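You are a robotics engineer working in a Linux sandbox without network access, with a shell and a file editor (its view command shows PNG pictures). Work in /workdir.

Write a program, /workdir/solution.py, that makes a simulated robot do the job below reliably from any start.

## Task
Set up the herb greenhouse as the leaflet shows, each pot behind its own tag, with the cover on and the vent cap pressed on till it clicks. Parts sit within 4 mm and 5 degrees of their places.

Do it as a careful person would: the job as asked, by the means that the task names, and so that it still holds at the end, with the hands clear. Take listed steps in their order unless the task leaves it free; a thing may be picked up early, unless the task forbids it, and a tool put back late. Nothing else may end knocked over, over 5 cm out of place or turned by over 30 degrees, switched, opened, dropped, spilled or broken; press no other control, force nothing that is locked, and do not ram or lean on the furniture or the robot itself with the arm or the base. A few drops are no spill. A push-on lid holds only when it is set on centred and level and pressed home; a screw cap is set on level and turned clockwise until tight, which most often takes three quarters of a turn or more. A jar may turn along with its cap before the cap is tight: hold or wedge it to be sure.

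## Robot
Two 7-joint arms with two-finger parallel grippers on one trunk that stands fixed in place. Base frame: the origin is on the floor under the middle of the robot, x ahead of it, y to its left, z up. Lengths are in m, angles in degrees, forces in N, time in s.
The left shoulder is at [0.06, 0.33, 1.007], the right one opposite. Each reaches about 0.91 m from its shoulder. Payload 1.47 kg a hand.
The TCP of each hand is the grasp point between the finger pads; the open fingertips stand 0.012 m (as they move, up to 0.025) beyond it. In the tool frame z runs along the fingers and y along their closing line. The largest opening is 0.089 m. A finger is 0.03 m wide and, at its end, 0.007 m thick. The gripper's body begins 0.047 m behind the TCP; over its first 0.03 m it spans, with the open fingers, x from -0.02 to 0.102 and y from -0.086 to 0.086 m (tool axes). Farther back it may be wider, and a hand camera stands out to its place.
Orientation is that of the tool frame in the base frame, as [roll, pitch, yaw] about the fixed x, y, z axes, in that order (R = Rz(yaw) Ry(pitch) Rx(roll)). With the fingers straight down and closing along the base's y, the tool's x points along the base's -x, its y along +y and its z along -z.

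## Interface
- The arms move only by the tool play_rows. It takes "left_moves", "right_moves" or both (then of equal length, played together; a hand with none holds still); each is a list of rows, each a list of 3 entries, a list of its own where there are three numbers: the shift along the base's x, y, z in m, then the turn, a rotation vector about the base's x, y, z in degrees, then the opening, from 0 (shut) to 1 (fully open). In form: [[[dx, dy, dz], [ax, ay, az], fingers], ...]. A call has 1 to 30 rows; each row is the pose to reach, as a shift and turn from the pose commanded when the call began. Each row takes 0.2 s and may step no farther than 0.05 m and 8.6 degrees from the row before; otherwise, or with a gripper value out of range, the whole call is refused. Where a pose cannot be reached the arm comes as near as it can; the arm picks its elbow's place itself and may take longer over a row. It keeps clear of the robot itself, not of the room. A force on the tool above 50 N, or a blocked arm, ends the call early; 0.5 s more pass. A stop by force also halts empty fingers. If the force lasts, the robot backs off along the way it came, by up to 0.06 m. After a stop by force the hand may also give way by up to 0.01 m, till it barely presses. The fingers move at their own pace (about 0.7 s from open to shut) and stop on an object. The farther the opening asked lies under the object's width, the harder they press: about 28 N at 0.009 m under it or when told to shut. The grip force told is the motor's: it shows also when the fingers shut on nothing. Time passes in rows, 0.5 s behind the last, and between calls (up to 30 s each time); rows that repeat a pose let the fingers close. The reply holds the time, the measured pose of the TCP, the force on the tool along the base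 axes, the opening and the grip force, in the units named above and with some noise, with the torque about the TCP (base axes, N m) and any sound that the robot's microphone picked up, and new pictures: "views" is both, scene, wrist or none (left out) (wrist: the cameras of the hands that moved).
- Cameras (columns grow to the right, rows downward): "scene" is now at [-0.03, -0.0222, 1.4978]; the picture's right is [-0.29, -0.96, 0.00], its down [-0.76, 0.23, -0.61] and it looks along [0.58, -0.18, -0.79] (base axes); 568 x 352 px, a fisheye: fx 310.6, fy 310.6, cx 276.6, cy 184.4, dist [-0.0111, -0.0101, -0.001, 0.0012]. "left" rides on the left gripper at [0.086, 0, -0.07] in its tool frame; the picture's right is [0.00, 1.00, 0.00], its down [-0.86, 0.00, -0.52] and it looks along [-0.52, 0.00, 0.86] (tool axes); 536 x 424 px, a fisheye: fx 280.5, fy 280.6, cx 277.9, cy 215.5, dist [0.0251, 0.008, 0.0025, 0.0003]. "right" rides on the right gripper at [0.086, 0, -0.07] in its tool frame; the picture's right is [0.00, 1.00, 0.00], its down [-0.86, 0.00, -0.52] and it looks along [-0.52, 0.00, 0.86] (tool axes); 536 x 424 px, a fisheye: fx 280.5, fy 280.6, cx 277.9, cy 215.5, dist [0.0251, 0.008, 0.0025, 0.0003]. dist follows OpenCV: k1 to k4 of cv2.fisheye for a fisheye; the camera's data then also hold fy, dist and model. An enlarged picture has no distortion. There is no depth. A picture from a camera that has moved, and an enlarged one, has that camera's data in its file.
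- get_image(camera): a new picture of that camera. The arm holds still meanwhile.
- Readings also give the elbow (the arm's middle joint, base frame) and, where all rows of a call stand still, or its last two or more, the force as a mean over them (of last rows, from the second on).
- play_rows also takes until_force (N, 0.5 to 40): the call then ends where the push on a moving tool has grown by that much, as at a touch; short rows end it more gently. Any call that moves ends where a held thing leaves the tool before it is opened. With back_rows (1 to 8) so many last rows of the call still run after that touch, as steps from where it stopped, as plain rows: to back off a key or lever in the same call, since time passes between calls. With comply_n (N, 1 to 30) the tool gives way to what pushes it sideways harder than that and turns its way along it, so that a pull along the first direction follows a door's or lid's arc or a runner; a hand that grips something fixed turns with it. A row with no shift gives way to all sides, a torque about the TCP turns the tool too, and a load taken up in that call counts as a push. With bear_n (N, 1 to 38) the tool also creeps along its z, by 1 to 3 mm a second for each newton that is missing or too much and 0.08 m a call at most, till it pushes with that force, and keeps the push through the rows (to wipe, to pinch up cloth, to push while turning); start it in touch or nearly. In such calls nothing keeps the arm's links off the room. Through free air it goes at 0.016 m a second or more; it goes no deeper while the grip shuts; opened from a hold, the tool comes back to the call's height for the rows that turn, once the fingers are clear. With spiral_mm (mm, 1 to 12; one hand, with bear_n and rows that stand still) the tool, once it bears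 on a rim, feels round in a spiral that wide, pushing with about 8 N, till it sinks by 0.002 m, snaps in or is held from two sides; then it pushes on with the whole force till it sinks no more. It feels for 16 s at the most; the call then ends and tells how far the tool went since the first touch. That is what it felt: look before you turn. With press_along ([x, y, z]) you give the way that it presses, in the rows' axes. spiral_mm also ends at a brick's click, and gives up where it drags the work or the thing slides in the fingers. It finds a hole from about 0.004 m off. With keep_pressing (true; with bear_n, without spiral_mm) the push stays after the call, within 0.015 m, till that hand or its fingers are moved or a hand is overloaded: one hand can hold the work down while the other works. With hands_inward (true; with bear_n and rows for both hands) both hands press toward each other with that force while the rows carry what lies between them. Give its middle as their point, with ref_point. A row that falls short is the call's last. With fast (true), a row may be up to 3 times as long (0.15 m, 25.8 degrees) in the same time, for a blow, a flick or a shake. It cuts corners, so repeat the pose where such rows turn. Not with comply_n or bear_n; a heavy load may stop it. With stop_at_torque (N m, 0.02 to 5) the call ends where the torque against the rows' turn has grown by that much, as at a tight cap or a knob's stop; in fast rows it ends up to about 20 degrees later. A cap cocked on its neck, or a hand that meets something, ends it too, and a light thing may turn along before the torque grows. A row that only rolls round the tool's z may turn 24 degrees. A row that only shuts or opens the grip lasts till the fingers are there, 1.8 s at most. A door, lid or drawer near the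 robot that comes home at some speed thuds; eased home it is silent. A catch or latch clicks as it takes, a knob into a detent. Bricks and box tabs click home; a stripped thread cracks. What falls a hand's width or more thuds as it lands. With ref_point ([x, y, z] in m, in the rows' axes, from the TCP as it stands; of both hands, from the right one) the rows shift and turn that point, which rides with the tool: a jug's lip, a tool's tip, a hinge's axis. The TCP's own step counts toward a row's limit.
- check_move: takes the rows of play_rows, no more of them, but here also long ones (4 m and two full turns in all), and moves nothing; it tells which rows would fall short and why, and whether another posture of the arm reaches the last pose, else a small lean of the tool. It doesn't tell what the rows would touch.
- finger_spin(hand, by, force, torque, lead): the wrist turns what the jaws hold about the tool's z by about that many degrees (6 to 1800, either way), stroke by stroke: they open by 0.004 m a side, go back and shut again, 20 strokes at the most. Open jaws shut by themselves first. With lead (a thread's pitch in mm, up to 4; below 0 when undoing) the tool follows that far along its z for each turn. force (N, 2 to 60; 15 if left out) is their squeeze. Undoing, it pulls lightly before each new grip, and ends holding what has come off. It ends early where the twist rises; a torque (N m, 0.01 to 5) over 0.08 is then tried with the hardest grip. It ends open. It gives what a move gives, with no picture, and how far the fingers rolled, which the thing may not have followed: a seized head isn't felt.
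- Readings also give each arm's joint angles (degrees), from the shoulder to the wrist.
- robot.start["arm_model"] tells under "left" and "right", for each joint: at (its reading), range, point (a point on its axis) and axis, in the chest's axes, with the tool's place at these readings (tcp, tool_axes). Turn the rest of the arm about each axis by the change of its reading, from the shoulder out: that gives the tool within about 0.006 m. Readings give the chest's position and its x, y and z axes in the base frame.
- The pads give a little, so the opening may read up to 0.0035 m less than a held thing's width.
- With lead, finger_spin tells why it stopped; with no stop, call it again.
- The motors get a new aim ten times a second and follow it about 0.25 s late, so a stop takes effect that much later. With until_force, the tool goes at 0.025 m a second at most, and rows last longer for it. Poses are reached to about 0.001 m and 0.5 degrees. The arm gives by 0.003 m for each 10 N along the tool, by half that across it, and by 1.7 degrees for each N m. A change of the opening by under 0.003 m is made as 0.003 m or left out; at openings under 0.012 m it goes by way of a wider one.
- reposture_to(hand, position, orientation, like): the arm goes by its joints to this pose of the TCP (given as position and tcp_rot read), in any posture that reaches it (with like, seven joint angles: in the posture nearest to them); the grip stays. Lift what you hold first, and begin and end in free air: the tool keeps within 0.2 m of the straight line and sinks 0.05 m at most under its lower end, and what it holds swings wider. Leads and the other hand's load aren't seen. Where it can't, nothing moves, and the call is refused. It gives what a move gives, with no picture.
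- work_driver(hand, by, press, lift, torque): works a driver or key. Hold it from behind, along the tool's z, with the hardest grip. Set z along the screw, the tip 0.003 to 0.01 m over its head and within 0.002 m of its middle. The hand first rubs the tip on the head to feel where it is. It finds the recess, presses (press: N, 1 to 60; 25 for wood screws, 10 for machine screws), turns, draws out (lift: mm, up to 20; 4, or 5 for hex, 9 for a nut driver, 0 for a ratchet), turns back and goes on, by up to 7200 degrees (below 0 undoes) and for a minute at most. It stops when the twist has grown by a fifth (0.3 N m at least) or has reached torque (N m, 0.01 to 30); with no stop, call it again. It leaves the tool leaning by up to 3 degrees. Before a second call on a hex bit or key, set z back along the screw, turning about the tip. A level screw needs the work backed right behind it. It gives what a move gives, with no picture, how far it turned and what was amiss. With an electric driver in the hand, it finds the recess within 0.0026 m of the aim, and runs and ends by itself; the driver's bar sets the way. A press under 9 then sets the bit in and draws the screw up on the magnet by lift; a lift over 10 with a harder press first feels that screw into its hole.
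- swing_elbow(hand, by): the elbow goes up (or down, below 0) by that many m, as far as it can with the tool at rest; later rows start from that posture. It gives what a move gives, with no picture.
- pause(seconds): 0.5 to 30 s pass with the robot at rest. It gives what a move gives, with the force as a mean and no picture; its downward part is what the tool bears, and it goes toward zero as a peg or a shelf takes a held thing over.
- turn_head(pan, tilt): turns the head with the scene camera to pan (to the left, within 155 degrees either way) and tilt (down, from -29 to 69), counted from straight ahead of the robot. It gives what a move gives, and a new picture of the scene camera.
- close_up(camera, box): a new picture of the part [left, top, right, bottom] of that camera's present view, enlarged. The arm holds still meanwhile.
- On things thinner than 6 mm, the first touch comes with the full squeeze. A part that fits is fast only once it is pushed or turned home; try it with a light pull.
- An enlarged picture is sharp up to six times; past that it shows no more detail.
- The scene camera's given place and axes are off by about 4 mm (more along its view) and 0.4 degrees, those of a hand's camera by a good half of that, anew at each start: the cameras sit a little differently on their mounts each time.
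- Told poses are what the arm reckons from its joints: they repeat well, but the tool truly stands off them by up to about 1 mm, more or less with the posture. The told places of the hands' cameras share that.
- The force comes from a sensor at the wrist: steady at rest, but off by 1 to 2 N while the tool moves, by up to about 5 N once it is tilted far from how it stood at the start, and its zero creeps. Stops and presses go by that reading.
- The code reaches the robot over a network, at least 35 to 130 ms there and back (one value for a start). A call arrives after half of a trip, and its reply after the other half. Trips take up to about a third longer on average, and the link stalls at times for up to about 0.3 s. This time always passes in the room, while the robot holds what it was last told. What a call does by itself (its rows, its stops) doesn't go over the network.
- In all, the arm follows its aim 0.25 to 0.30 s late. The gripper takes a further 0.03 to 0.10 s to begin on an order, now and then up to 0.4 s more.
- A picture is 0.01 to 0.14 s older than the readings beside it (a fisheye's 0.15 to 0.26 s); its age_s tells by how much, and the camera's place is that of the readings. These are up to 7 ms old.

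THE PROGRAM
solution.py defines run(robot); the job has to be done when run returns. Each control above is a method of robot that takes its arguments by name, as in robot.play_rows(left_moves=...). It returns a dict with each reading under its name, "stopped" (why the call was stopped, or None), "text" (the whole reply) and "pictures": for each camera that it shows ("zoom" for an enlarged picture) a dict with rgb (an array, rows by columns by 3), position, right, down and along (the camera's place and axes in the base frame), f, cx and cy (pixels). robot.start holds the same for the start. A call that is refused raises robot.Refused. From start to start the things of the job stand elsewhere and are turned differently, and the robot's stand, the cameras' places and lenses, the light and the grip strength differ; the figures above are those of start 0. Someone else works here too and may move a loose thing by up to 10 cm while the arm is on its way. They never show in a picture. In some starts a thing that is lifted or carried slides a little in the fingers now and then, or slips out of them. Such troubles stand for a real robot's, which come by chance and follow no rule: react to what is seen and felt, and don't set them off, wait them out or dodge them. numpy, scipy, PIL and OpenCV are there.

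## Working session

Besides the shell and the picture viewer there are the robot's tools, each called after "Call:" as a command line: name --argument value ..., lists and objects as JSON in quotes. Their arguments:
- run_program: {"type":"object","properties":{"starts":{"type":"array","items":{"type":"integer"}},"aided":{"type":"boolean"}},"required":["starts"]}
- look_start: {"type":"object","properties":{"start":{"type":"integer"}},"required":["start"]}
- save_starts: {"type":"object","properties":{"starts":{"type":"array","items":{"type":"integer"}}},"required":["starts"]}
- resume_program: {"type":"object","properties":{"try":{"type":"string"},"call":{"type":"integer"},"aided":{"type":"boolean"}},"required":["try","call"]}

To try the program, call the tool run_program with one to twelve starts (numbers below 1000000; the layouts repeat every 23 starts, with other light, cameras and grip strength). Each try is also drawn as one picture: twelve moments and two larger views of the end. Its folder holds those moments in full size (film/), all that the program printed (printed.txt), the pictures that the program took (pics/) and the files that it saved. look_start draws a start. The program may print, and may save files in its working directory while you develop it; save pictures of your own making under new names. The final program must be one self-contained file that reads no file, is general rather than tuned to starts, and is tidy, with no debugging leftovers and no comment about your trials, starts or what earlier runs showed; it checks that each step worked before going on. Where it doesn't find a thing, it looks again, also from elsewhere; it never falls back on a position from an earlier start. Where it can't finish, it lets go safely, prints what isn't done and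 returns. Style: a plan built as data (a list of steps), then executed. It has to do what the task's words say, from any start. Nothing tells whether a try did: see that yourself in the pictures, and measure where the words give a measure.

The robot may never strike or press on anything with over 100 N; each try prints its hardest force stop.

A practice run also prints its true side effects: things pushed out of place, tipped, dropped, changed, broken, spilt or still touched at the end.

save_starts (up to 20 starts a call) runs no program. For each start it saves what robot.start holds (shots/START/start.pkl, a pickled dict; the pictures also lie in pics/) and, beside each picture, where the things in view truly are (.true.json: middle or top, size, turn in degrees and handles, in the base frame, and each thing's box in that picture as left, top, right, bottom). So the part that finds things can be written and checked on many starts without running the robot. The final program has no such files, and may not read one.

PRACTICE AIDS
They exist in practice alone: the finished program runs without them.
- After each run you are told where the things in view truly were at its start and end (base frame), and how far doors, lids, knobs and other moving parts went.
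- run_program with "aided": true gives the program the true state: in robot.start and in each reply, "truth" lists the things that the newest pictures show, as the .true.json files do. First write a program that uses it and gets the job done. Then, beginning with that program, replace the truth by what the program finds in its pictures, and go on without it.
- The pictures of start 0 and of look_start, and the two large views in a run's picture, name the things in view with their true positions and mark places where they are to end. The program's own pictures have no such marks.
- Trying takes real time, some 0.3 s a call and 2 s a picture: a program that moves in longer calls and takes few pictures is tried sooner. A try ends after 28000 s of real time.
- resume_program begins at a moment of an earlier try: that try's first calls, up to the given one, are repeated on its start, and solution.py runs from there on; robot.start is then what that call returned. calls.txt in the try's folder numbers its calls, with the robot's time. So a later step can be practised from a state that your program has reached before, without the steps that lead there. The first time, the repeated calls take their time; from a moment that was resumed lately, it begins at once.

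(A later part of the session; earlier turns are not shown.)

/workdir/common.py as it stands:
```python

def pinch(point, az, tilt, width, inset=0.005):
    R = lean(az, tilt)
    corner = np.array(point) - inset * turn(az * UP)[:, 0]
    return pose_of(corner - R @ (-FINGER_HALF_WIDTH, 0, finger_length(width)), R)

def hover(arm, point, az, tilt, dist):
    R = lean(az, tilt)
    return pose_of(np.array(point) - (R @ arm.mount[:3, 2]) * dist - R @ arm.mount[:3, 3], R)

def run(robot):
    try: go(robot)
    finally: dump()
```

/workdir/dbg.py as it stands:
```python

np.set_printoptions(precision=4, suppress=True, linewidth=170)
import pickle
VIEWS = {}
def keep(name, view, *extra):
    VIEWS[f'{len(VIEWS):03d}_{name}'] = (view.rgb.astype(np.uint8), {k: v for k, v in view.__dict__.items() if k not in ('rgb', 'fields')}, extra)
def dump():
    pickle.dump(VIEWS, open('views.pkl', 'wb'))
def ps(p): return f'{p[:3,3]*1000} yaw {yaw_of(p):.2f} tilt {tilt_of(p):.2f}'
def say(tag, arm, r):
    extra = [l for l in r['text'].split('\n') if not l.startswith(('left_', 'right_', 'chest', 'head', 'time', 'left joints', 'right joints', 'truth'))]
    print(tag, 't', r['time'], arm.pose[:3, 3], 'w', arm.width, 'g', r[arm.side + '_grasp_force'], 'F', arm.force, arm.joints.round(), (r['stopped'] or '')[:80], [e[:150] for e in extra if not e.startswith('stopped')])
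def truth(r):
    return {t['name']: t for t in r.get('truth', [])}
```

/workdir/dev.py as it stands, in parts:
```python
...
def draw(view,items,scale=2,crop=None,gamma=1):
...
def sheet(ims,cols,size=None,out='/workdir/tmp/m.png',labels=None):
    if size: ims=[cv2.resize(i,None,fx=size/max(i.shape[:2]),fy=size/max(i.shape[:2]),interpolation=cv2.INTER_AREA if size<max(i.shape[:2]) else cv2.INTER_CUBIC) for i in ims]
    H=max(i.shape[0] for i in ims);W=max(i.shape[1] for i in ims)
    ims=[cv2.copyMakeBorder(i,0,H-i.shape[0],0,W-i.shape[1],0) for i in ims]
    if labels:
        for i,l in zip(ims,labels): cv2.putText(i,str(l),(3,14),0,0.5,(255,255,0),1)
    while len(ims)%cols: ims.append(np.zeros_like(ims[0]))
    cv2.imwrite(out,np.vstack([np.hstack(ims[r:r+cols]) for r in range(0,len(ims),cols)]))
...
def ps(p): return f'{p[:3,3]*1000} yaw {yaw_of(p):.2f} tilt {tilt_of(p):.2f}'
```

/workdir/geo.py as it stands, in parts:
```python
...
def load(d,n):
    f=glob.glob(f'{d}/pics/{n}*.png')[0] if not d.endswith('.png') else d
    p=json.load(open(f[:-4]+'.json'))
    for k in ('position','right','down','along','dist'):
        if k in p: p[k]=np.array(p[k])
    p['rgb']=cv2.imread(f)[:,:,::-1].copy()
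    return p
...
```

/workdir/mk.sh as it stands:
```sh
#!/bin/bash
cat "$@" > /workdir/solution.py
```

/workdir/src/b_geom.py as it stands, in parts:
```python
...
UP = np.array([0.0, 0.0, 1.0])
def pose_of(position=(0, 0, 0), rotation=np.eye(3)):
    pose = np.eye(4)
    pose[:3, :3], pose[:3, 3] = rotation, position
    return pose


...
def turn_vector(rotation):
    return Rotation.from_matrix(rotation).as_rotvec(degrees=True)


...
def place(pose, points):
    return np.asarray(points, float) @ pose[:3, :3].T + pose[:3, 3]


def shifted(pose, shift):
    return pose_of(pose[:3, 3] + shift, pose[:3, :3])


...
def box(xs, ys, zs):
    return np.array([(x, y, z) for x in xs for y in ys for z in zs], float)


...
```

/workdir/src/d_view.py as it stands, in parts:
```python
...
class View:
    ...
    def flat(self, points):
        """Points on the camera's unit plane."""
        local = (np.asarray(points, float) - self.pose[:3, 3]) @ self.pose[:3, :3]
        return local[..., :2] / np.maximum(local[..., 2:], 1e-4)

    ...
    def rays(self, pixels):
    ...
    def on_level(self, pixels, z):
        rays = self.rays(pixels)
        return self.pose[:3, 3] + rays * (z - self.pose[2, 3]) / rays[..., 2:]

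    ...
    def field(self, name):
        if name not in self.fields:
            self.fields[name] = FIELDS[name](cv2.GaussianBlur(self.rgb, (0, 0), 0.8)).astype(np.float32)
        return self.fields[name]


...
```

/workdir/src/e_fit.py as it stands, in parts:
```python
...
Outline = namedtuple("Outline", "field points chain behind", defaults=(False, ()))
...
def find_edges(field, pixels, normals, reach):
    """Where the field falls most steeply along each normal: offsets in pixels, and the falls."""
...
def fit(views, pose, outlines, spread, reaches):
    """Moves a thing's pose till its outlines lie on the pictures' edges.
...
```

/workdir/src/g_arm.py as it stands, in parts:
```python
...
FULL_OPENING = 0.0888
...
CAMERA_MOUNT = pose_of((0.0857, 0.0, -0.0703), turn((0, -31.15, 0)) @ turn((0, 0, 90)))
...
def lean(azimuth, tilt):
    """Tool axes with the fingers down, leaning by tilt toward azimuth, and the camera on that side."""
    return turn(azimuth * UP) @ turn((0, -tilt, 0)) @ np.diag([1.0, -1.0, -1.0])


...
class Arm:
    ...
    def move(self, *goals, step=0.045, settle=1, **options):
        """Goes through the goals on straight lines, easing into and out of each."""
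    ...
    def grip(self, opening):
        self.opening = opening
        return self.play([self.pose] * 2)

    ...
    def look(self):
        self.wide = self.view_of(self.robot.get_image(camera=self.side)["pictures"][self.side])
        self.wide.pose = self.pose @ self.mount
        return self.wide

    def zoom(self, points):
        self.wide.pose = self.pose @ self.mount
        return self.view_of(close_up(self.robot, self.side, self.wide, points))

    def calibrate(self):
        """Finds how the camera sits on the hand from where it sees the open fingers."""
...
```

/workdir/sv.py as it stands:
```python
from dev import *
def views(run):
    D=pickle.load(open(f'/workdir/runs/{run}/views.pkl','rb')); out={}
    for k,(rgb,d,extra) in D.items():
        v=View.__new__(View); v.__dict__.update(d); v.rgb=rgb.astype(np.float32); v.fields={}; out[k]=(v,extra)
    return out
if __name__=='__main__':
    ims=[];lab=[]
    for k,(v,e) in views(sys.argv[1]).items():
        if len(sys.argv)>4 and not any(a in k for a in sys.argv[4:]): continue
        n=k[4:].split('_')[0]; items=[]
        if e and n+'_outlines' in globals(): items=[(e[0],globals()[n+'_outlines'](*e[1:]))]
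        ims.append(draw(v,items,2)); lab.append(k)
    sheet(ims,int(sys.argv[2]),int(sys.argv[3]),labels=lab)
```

View /workdir/tmp/m.png

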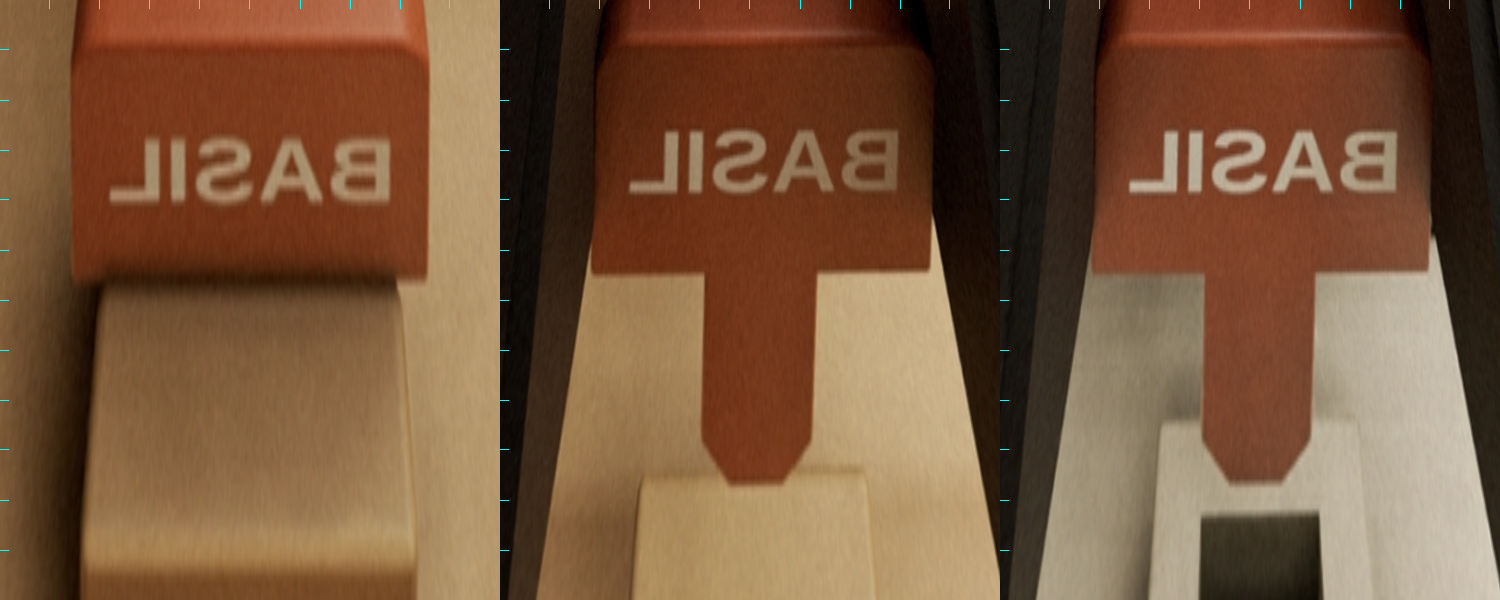

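```bash
cd /workdir; cat > t.py <<'EOF'
from sv import *
from scipy.optimize import least_squares
V=views('007_start0')
def model(W,neck,sw,tipw,ch,r,T=0.003):
    e=T/2; H=0.05
    a=np.radians([0,22.5,45,67.5,90])
    prof=[(W/2,neck)]+[(W/2-r+r*np.cos(t),H-r+r*np.sin(t)) for t in a]
    head=np.vstack([box((-e,e),(-y,y),(z,)) for y,z in prof])
    stem=np.vstack([box((-e,e),(-y,y),(z,)) for y,z in ((tipw/2,0),(sw/2,ch),(sw/2,neck))])
    return head,stem
def outl(p):
    h,s=model(*p); return [Outline('red',h,behind=[s]),Outline('red',s,behind=[h])]
ims=[]
for neck in (.024,.025,.026,.027):
  p=(.036,neck,.012,.006,.005,.003)
  print(neck)
  vs=[V[k][0] for k in ('002_tag_z','004_tag_z','006_tag_z','008_tag_z','009_tag_z')]
  h,s=model(*p)
  f=fit(vs,V['002_tag_z'][1][0],[Outline('red',h,behind=[box((-.008,.008),(-.015,.015),(0,.001))])],[.002,.002,.002,2,2,2],(.002,.001,.0005,.0003)); print(ps(f.pose),turn_vector(f.pose[:3,:3]),f[1:])
  if neck==.026: ims+=[draw(v,[(f.pose,outl(p)[:1])],1.5) for v in vs[:4]]
  for k in ('012_tag_z','014_tag_z'):
    v,e=V[k]
    f=fit([v],e[0],outl(p),[.002,.002,.002,2,2,2],(.002,.001,.0005,.0003)); d=np.linalg.inv(e[0])@f.pose; print(ps(d),turn_vector(d[:3,:3]),f[1:])
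    if neck==.026: ims.append(draw(v,[(f.pose,outl(p))],1.5))
sheet(ims,3,640)
EOF
python t.py
```

```text
0.024
[763.4495 340.7873 748.6958] yaw -0.06 tilt 1.99 [ 0.2863  1.9732 -0.0677] (0.6602150537634408, 0.58125)
[-3.0203  0.0704 -3.8352] yaw 0.13 tilt 1.86 [1.4915 1.1049 0.117 ] (0.8411764705882353, 0.6071428571428571)
[-3.2102 -0.0217 -4.3499] yaw -0.11 tilt 1.70 [ 1.3915  0.97   -0.1179] (0.9411764705882353, 0.6071428571428571)
0.025
[763.9066 340.827  748.591 ] yaw -0.07 tilt 1.45 [ 0.3517  1.4054 -0.072 ] (0.6580645161290323, 0.58125)
[-2.4832  0.0129 -2.0492] yaw 0.21 tilt 1.86 [1.2304 1.3959 0.1988] (0.863905325443787, 0.5971731448763251)
[-2.4918  0.1431 -1.9544] yaw -0.11 tilt 2.27 [ 1.8199  1.3642 -0.1317] (0.7380952380952381, 0.5915492957746479)
0.026
[764.6014 340.2932 748.6773] yaw 0.18 tilt 0.73 [-0.3445  0.643   0.1828] (0.6030042918454935, 0.5825)
[-2.7132  0.0941 -2.8127] yaw 0.06 tilt 2.03 [1.5734 1.2764 0.0413] (0.7470588235294118, 0.5964912280701754)
[-3.0427 -0.0388 -3.8042] yaw 0.05 tilt 1.67 [1.289  1.0576 0.0379] (0.75, 0.6035087719298246)
0.027
[765.3447 339.9853 748.715 ] yaw 0.33 tilt 0.75 [-0.7247 -0.2001  0.3282] (0.6188436830835118, 0.58375)
[-2.8247  0.0601 -3.2186] yaw 0.08 tilt 1.87 [1.4396 1.1983 0.0672] (0.7719298245614035, 0.59375)
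[-2.9747 -0.0258 -3.5623] yaw 0.05 tilt 1.70 [1.2946 1.1015 0.0376] (0.7514450867052023, 0.6006944444444444)
```

View /workdir/tmp/m.png

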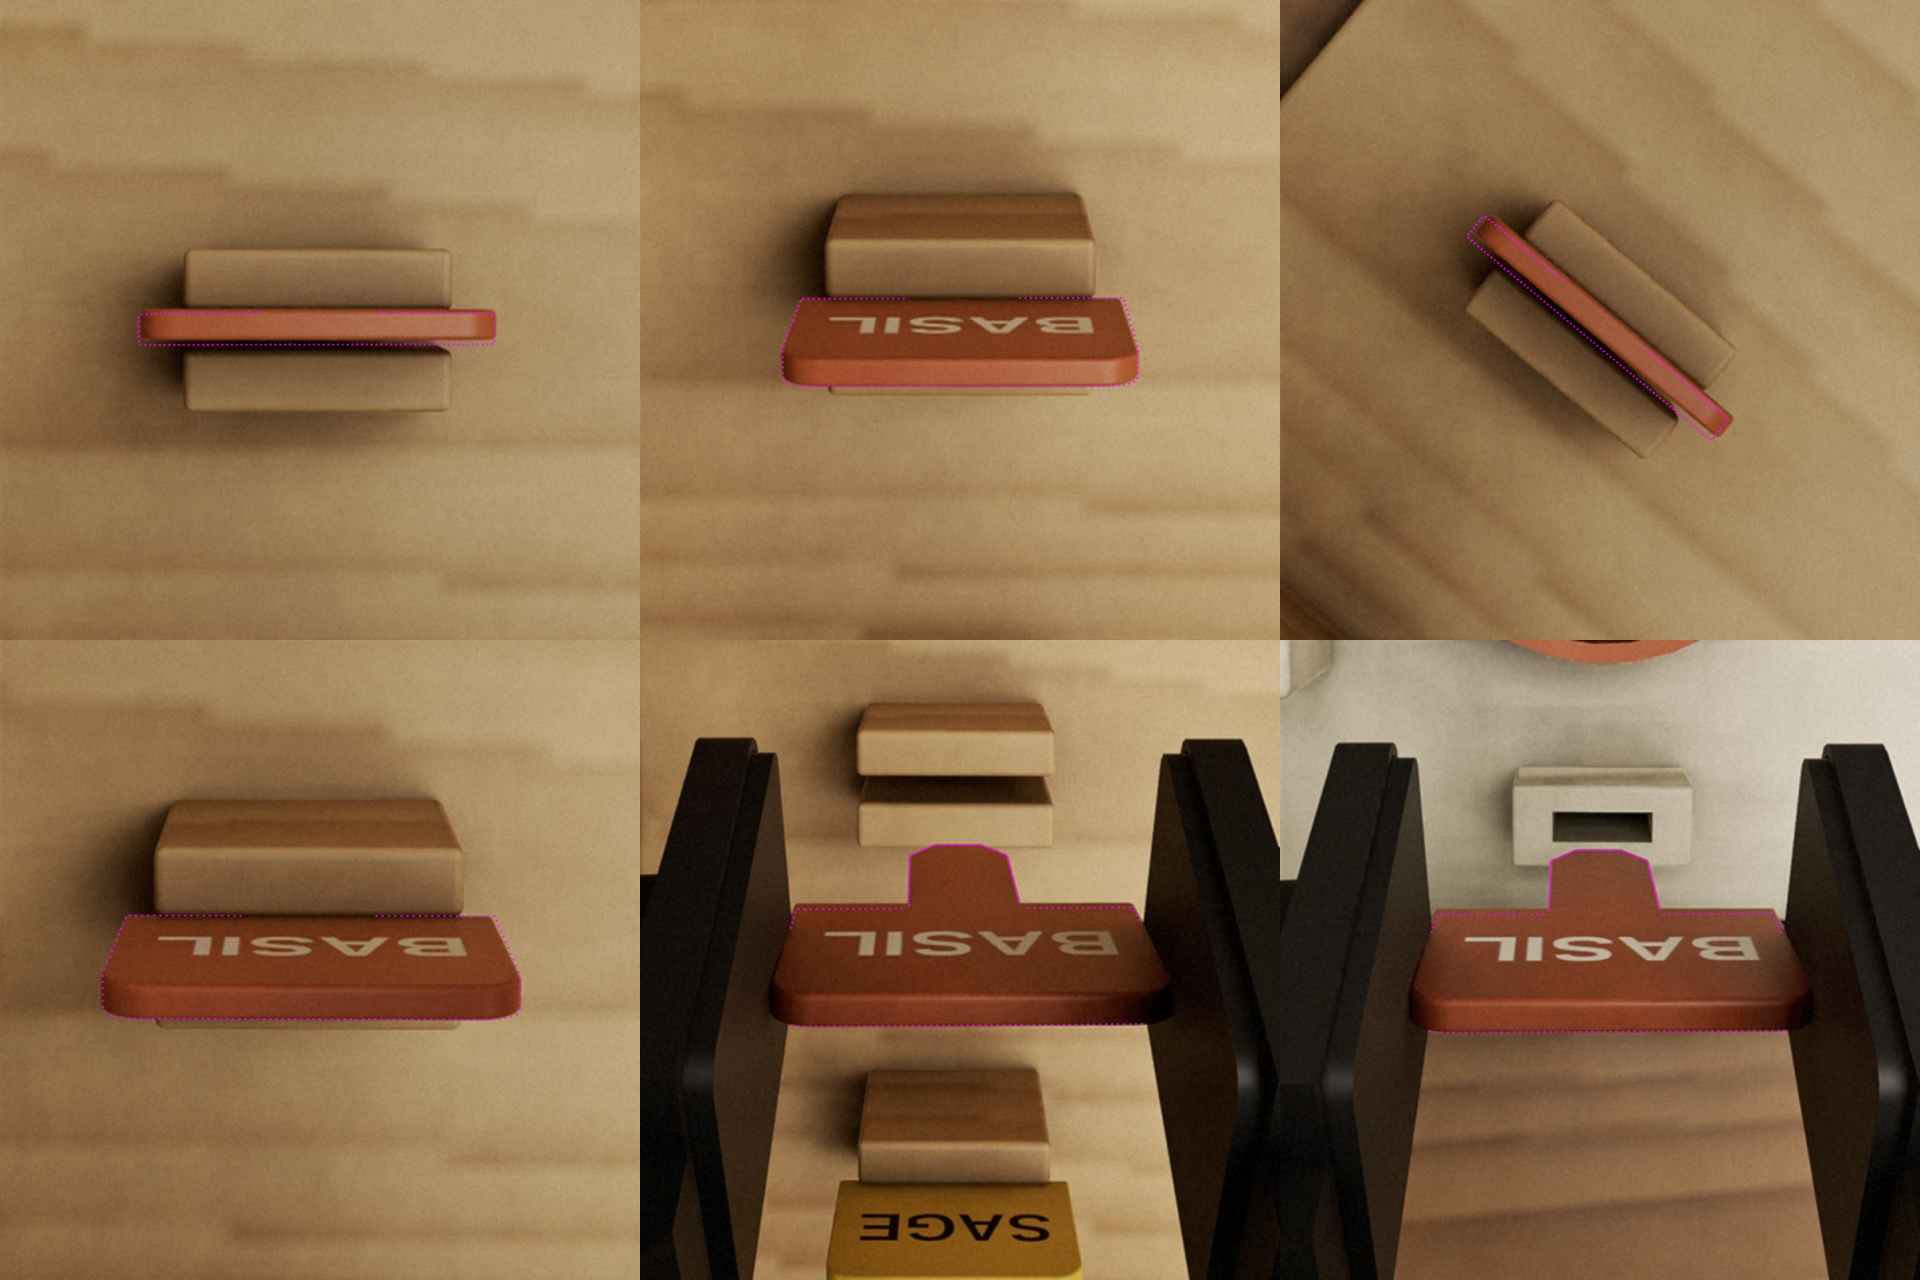

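```bash
cd /workdir; cat > t.py <<'EOF'
from sv import *
from scipy.optimize import least_squares
V=views('007_start0')
v,e=V['014_tag_z']
print(v.rgb.shape)
im=cv2.resize(v.rgb[150:350,90:450,::-1].astype(np.uint8),None,fx=5,fy=5,interpolation=cv2.INTER_CUBIC)
cv2.imwrite('tmp/m.png',im)
# line fits
def line(v,a,b,field,n=20):
    a,b=np.array(a,float),np.array(b,float); P=a+(b-a)*np.linspace(0,1,n)[:,None]; t=(b-a)/np.linalg.norm(b-a); N=np.tile([t[1],-t[0]],(n,1))
    o,f=find_edges(v.field(field),P,N,4); Q=P+N*o[:,None]; c=Q.mean(0); d=np.linalg.svd(Q-c)[2][0]; return np.cross([*c,1],[*(c+d),1])
def X(l,m): p=np.cross(l,m); return p[:2]/p[2]
for k,fld in (('014_tag_z','not white'),('014_tag_z','red')):
    v,e=V[k]
    s=536/640
    L=lambda a,b: line(v,(np.array(a)-(1280,640))*s,(np.array(b)-(1280,640))*s,fld)
    hb=L((1445,910),(1540,910)); hb2=L((1670,910),(1770,910)); sl=L((1548,905),(1550,866)); sr=L((1649,866),(1659,905)); tip=L((1582,849),(1616,849)); cl=L((1554,860),(1572,851)); cr=L((1626,851),(1644,859))
    hl=L((1431,924),(1434,913)); hr=L((1780,913),(1785,924))
    pts=dict(hl=X(hb,hl),hr=X(hb2,hr),jl=X(hb,sl),jr=X(hb2,sr),cl=X(sl,cl),cr=X(sr,cr),tl=X(tip,cl),tr=X(tip,cr))
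    for a in ('h','j','c','t'):
        print(a,pts[a+'l'],pts[a+'r'],np.linalg.norm(pts[a+'l']-pts[a+'r']))
    inv=np.linalg.inv(e[0])
    for a,w in (('h',.036),('j',.012),('c',.012)):
        r=v.rays(np.array([pts[a+'l'],pts[a+'r']])); d=w/np.linalg.norm(r[0]-r[1]); print(a,place(inv,v.pose[:3,3]+r*d).mean(0)*1000)
    for a in 'hjct':
        r=v.rays(np.array([pts[a+'l'],pts[a+'r']])); o=place(inv,v.pose[:3,3]); r=r@inv[:3,:3].T
        print(a,[ (o+q*(0.0012-o[0])/q[0])*1000 for q in r])
EOF
python t.py
```

```text
(536, 536, 3)
h [135.6591 224.4444] [403.9041 224.2589] 268.2450674693374
j [224.5115 224.3466] [317.6942 224.2612] 93.18271966292065
c [227.4963 183.7371] [307.3422 183.896 ] 79.84597389605553
t [247.6675 174.9662] [285.1395 175.019 ] 37.47205112685416
h [-2.4695 -0.4398 16.0384]
j [-0.5635 -0.5532 21.6899]
c [-2.0424 -0.232  -1.3584]
h [array([ 1.2   , 16.2402, 27.187 ]), array([  1.2   , -16.9513,  26.7301])]
j [array([ 1.2   ,  5.269 , 27.0222]), array([ 1.2   , -6.263 , 26.8555])]
c [array([1.2   , 5.4327, 9.6254]), array([ 1.2   , -5.7318,  9.5575])]
t [array([1.2   , 2.6654, 5.2176]), array([ 1.2   , -2.7269,  5.1729])]
h [131.6526 225.0211] [411.2991 225.0326] 279.6465134069669
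j [224.9719 224.8207] [317.3661 224.9949] 92.39439242735799
c [227.2096 184.6754] [306.9147 184.4242] 79.70541617834888
t [247.0903 175.815 ] [285.712  175.9455] 38.62187748474231
h [-0.64   -0.601  21.7468]
j [-1.026  -0.575  20.5536]
c [-2.2344 -0.1807 -1.6239]
h [array([ 1.2   , 16.7086, 27.4104]), array([  1.2   , -17.8279,  27.0131])]
j [array([ 1.2   ,  5.2061, 27.2009]), array([ 1.2   , -6.2077, 27.134 ])]
c [array([ 1.2   ,  5.4588, 10.0788]), array([ 1.2   , -5.661 ,  9.8137])]
t [array([1.2   , 2.743 , 5.6527]), array([ 1.2   , -2.7983,  5.6457])]
```

View /workdir/tmp/m.png

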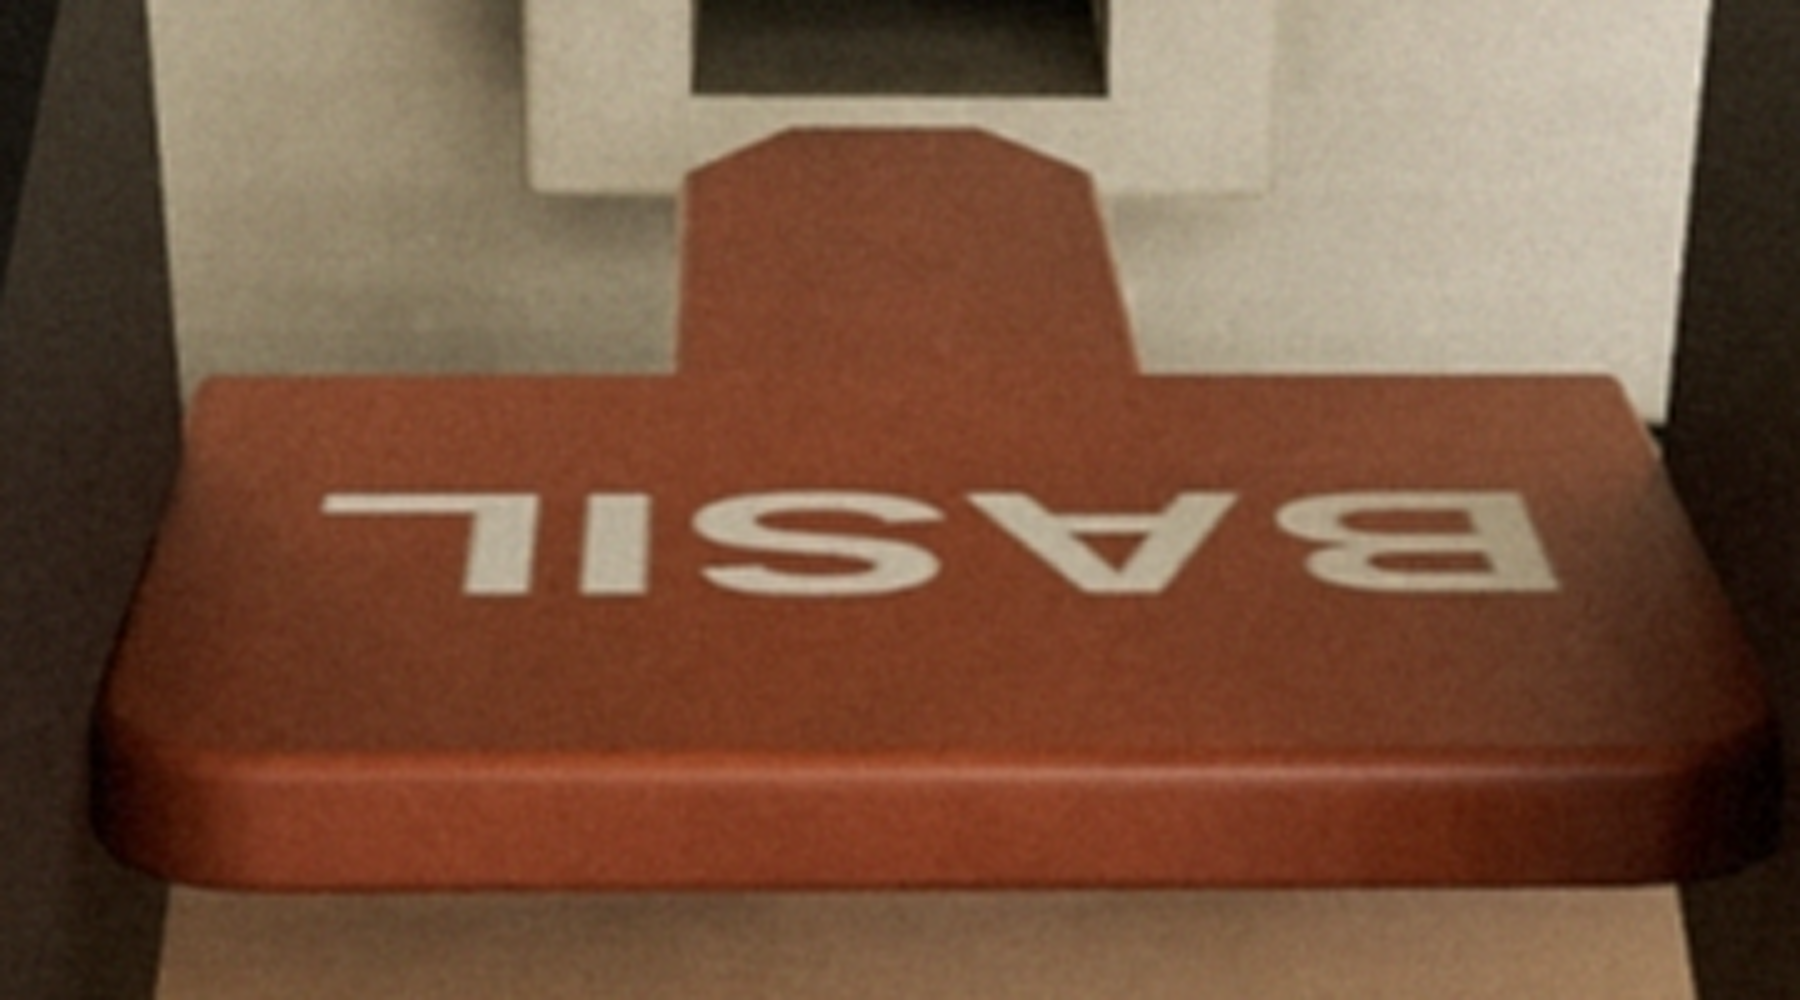

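```bash
cd /workdir; cat > e6.py <<'EOF'

def go(robot):
    L, R = Arm(robot, 'left'), Arm(robot, 'right')
    L.mount = pose_of([0.0844, -0.0015, -0.0715], CAMERA_MOUNT[:3, :3])
    L.opening = 0.03
    r = L.move(shifted(L.pose, 0.05 * UP), settle=2, views='scene'); print(truth(r)['basil tag'])
    r = L.move(pose_of([0.55, 0.08, 0.9], lean(0, 25)), pose_of([0.55, 0.08, 0.805], lean(0, 15)), settle=2, views='scene'); print(truth(r).get('basil tag'))
    L.grip(0.06)
    r = L.move(shifted(L.pose, 0.05 * UP), settle=2, views='scene'); t = truth(r)['basil tag']; print(t)
    L.opening = FULL_OPENING
    for az, tilt, dist in ((0, 30, 0.17), (0, 10, 0.17), (-50, 30, 0.2)):
        say('hov', L, L.move(hover(L, t['centre'], az, tilt, dist), settle=3))
        print(L.calibrate(), L.mount[:3, 3])
        v = L.look(); keep('flat_w', v)
        z = L.zoom(np.array(t['centre']) + box((-.035, .035), (-.035, .035), (0, .001))); keep('flat_z', z)
EOF
./mk.sh src/*.py dbg.py common.py e6.py; tail -2 runs/007_start0/calls.txt
```

```text
88 139.5 s close_up
89 139.7 s get_image
```

Call:
resume_program --try "007_start0" --call 88 --aided true

```text
start 0: the program ran to its end; ended at 155 s after 16 calls; force stops 0; side effects: none; picture: runs/008_start0/film.png
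truly, at the start (base frame, m): herb trough middle [0.725, 0.005, 0.771], turned -96.0 degrees; pot deck middle [0.669, -0.237, 0.777], turned 2.0 degrees; basil pot middle [0.675, 0.24, 0.789], turned -90.0 degrees; basil tag middle [0.766, 0.34, 0.775], turned -90.0 degrees; chives pot middle [0.765, 0.24, 0.789], turned -40.0 degrees; chives tag middle [0.636, 0.34, 0.775], turned -90.0 degrees; sage pot middle [0.565, 0.239, 0.789], turned -156.0 degrees; sage tag middle [0.701, 0.34, 0.775], turned -90.0 degrees; clear cover middle [0.675, -0.368, 0.798], turned 2.0 degrees; vent cap middle [0.575, 0.34, 0.757], turned -90.0 degrees; right herb greenhouse board middle [0.672, -0.302, 0.751], turned -88.0 degrees
truly, at the end (base frame, m): herb trough middle [0.725, 0.005, 0.771], turned -96.0 degrees; pot deck middle [0.726, 0.006, 0.805], turned -96.0 degrees; basil pot middle [0.747, 0.082, 0.793], turned -133.0 degrees; basil tag middle [0.593, 0.08, 0.741], turned -86.0 degrees; chives pot middle [0.739, 0.004, 0.793], turned -77.0 degrees; sage pot middle [0.732, -0.073, 0.793], turned 164.0 degrees; sage tag middle [0.701, 0.34, 0.775], turned -90.0 degrees; clear cover middle [0.675, -0.368, 0.798], turned 2.0 degrees; vent cap middle [0.575, 0.34, 0.757], turned -90.0 degrees; left herb greenhouse board middle [0.69, 0.285, 0.758], turned -90.0 degrees; right herb greenhouse board middle [0.672, -0.302, 0.751], turned -88.0 degrees; herb greenhouse leaflet middle [0.974, -0.026, 0.873], turned -92.0 degrees
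{'name': 'basil tag', 'centre': [0.697, 0.087, 0.889], 'size': [0.036, 0.003, 0.05], 'yaw': -96.0, 'tilt': 1, 'foot_top_z': [0.864, 0.914]}
{'name': 'basil tag', 'centre': [0.593, 0.08, 0.741], 'size': [0.036, 0.003, 0.05], 'yaw': -86.0, 'tilt': 90, 'foot_top_z': [0.74, 0.743]}
{'name': 'basil tag', 'centre': [0.593, 0.08, 0.741], 'size': [0.036, 0.003, 0.05], 'yaw': -86.0, 'tilt': 90, 'foot_top_z': [0.74, 0.743]}
hov t 148.2 [0.5584 0.079  0.8073] w 0.0887 g 0.0 F [ 0.06  0.   -0.41] [ -2.  24.  29. 124. -77.  23.  92.]  []
1.0 [ 0.0844 -0.0014 -0.0715]
hov t 150.8 [0.5842 0.0776 0.8135] w 0.0887 g 0.1 F [-0.12 -0.1  -0.58] [-10.  35.  41. 108. -41.  43.  54.]  []
1.0 [ 0.0844 -0.0013 -0.0714]
hov t 154.7 [0.5704 0.1052 0.8378] w 0.0887 g 0.0 F [-0.06 -0.21 -0.36] [-43.  37.  60. 127. -52.  14.   4.]  []
0.7770700636942676 [ 0.0844 -0.0014 -0.0715]
```

```bash
cd /workdir; cat runs/008_start0/calls.txt | tail -18; python sv.py 008_start0 3 600 flat
```

```text
87 139.4 s get_image
88 139.5 s close_up
89 141.0 s play_rows
90 143.4 s play_rows
91 144.9 s play_rows
92 146.4 s play_rows
93 148.2 s play_rows
94 148.4 s get_image
95 148.5 s get_image
96 148.7 s close_up
97 150.8 s play_rows
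98 150.9 s get_image
99 151.0 s get_image
100 151.2 s close_up
101 154.7 s play_rows
102 154.8 s get_image
103 154.9 s get_image
104 155.1 s close_up
```

View /workdir/tmp/m.png

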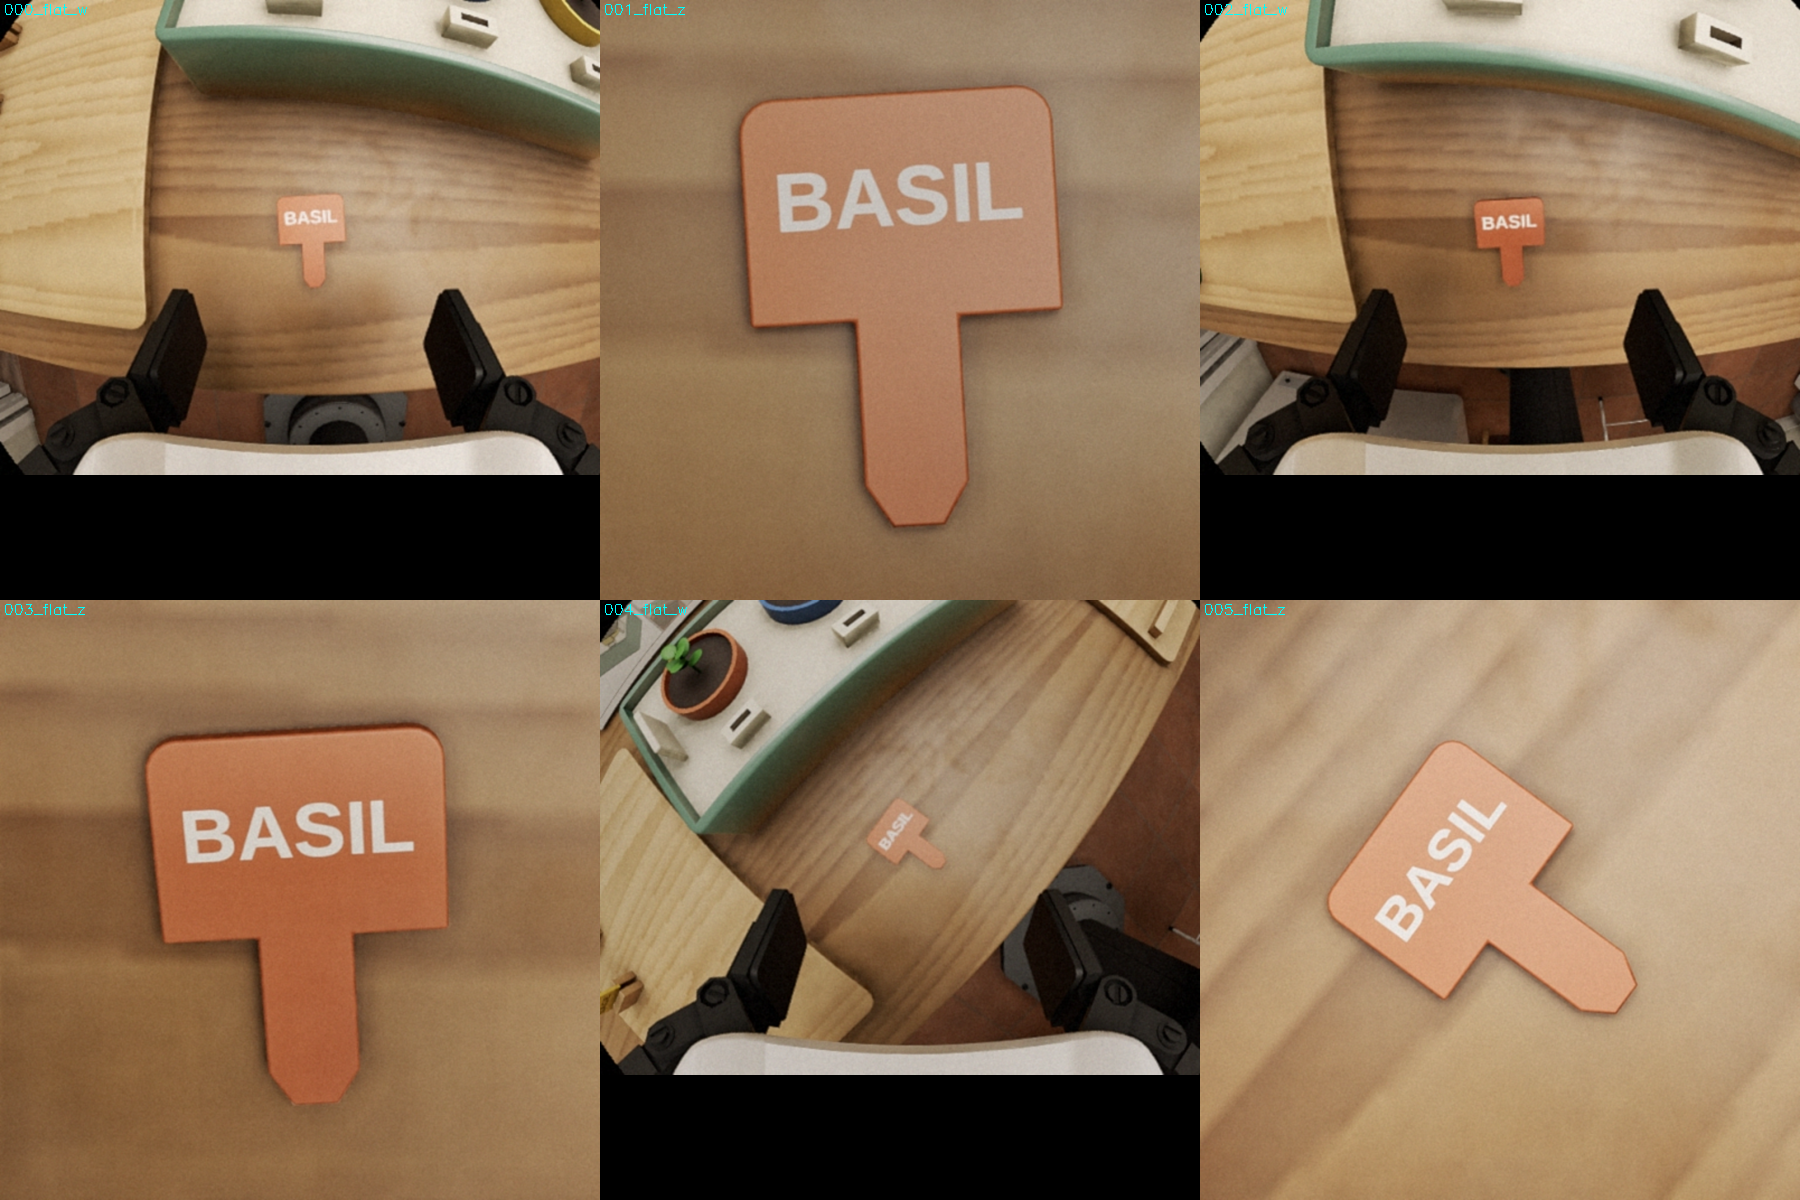

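View /workdir/runs/008_start0/film.png

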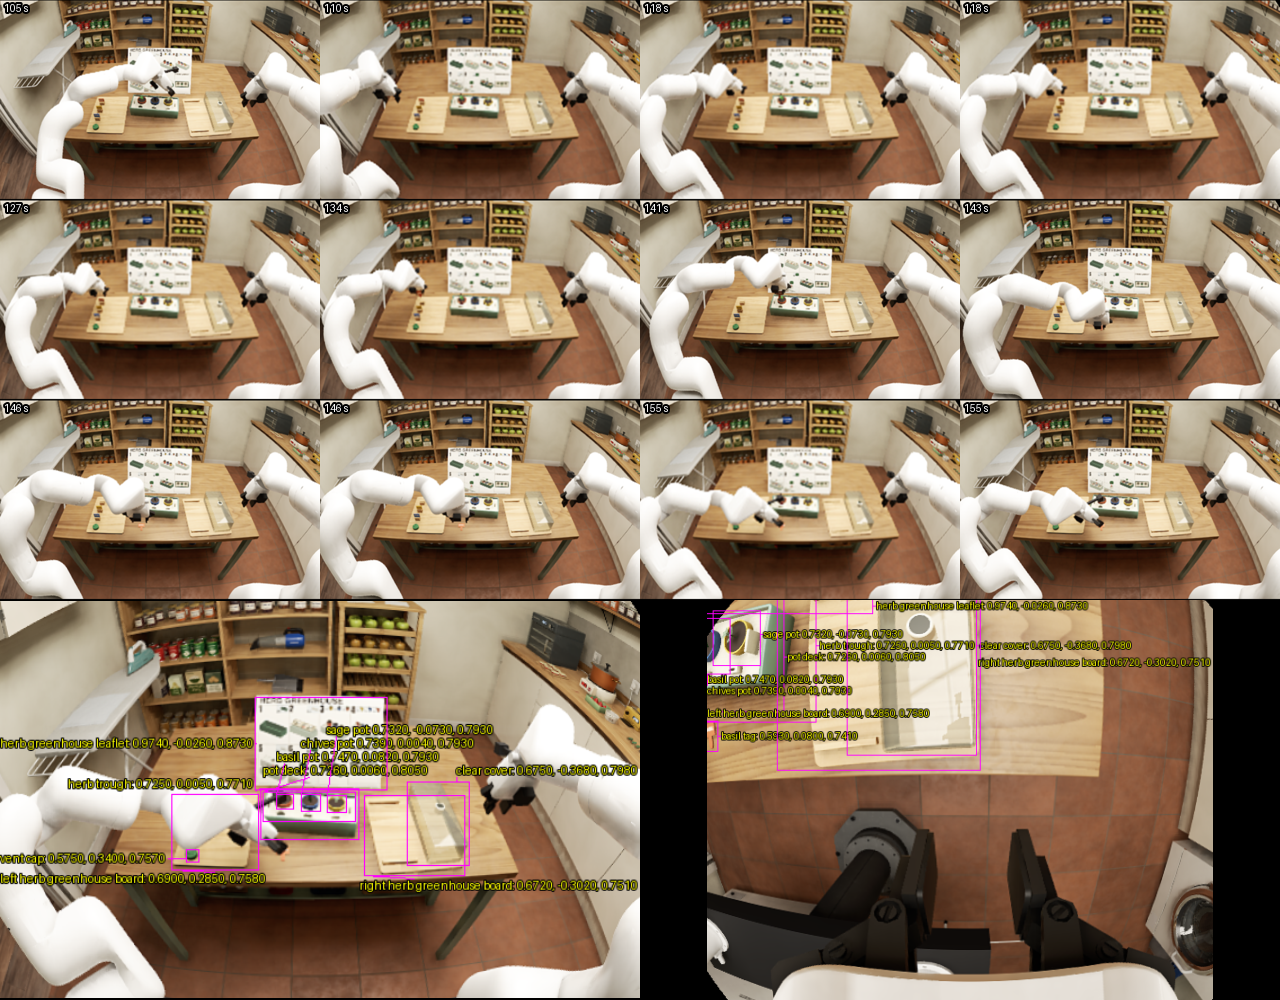

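```bash
cd /workdir
cat > t.py <<'EOF'
from sv import *
V=views('008_start0')
for k,pts in (('001_flat_z',dict(hl=(753,326),hr=(1062,306),jl=(857,320),jr=(959,314),cl=(866,486),cr=(969,480),tl=(895,526),tr=(945,523),top=(895,93))),):
    v,e=V[k]; s=v.rgb.shape[0]/600
    P={a:v.on_level((np.array(p)-(600,0)+.5)*s-.5,0.743)*1000 for a,p in pts.items()}
    for a in 'hjct': print(a,np.linalg.norm(P[a+'l']-P[a+'r']),np.linalg.norm((P[a+'l']+P[a+'r'])/2-(P['tl']+P['tr'])/2))
    print(np.linalg.norm(P['top']-(P['tl']+P['tr'])/2))
S=pickle.load(open('shots/0/start.pkl','rb'))
for s in ('left','right'):
    m=S['arm_model'][s]; print(s,{k:np.array(x) for k,x in m.items()})
EOF
python t.py
```

```text
h 35.64034021823311 24.119474876739318
j 11.76067380889694 24.001148558136418
c 11.903150728988624 4.812057029712258
t 5.782179279778026 0.0
49.755608828080476
left {'at': array([-56.43, -15.23,   7.19, 113.35,   1.89,  81.76, 130.26]), 'range': array([[-175.,  175.],
       [-116.,  118.],
       [-175.,  175.],
       [  -3.,  181.],
       [-175.,  175.],
       [ -95.,  178.],
       [-175.,  175.]]), 'point': array([[0.06  , 0.33  , 0.    ],
       [0.06  , 0.33  , 0.    ],
       [0.0174, 0.2659, 0.2827],
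       [0.0507, 0.3041, 0.2964],
       [0.2788, 0.5697, 0.324 ],
       [0.2788, 0.5697, 0.324 ],
       [0.3279, 0.6277, 0.227 ]]), 'axis': array([[ 0.    ,  0.    , -1.    ],
       [-0.8332,  0.553 ,  0.    ],
       [ 0.1452,  0.2188, -0.9649],
       [-0.7598,  0.6493,  0.0329],
       [-0.6393, -0.7555,  0.1432],
       [-0.7633,  0.646 ,  0.0002],
       [ 0.0001, -0.0003,  1.    ]]), 'slides': array([False, False, False, False, False, False, False]), 'tcp': array([0.3279, 0.6278, 0.0772]), 'tool_axes': array([[-1.    , -0.0003,  0.0001],
       [-0.0003,  1.    ,  0.0003],
       [-0.0001,  0.0003, -1.    ]])}
right {'at': array([  53.33,   -9.75,  -24.57,  120.22,   -4.35,   68.74, -149.29]), 'range': array([[-175.,  175.],
       [-116.,  118.],
       [-175.,  175.],
       [  -3.,  181.],
       [-175.,  175.],
       [ -95.,  178.],
       [-175.,  175.]]), 'point': array([[ 0.06  , -0.33  ,  0.    ],
       [ 0.06  , -0.33  ,  0.    ],
       [ 0.0304, -0.3698,  0.2888],
       [ 0.076 , -0.3451,  0.2969],
       [ 0.3777, -0.1731,  0.2445],
       [ 0.3777, -0.1731,  0.2445],
       [ 0.443 , -0.1344,  0.1475]]), 'axis': array([[ 0.    ,  0.    ,  1.    ],
       [-0.8021,  0.5972,  0.    ],
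       [-0.1011, -0.1358,  0.9856],
       [-0.4847,  0.8718,  0.0704],
       [ 0.8016,  0.475 , -0.363 ],
       [-0.5099,  0.8602, -0.0003],
       [-0.0002, -0.0004, -1.    ]]), 'slides': array([False, False, False, False, False, False, False]), 'tcp': array([ 0.443 , -0.1345, -0.0023]), 'tool_axes': array([[-1.    ,  0.001 ,  0.0002],
       [ 0.001 ,  1.    , -0.0004],
       [-0.0002, -0.0004, -1.    ]])}
```

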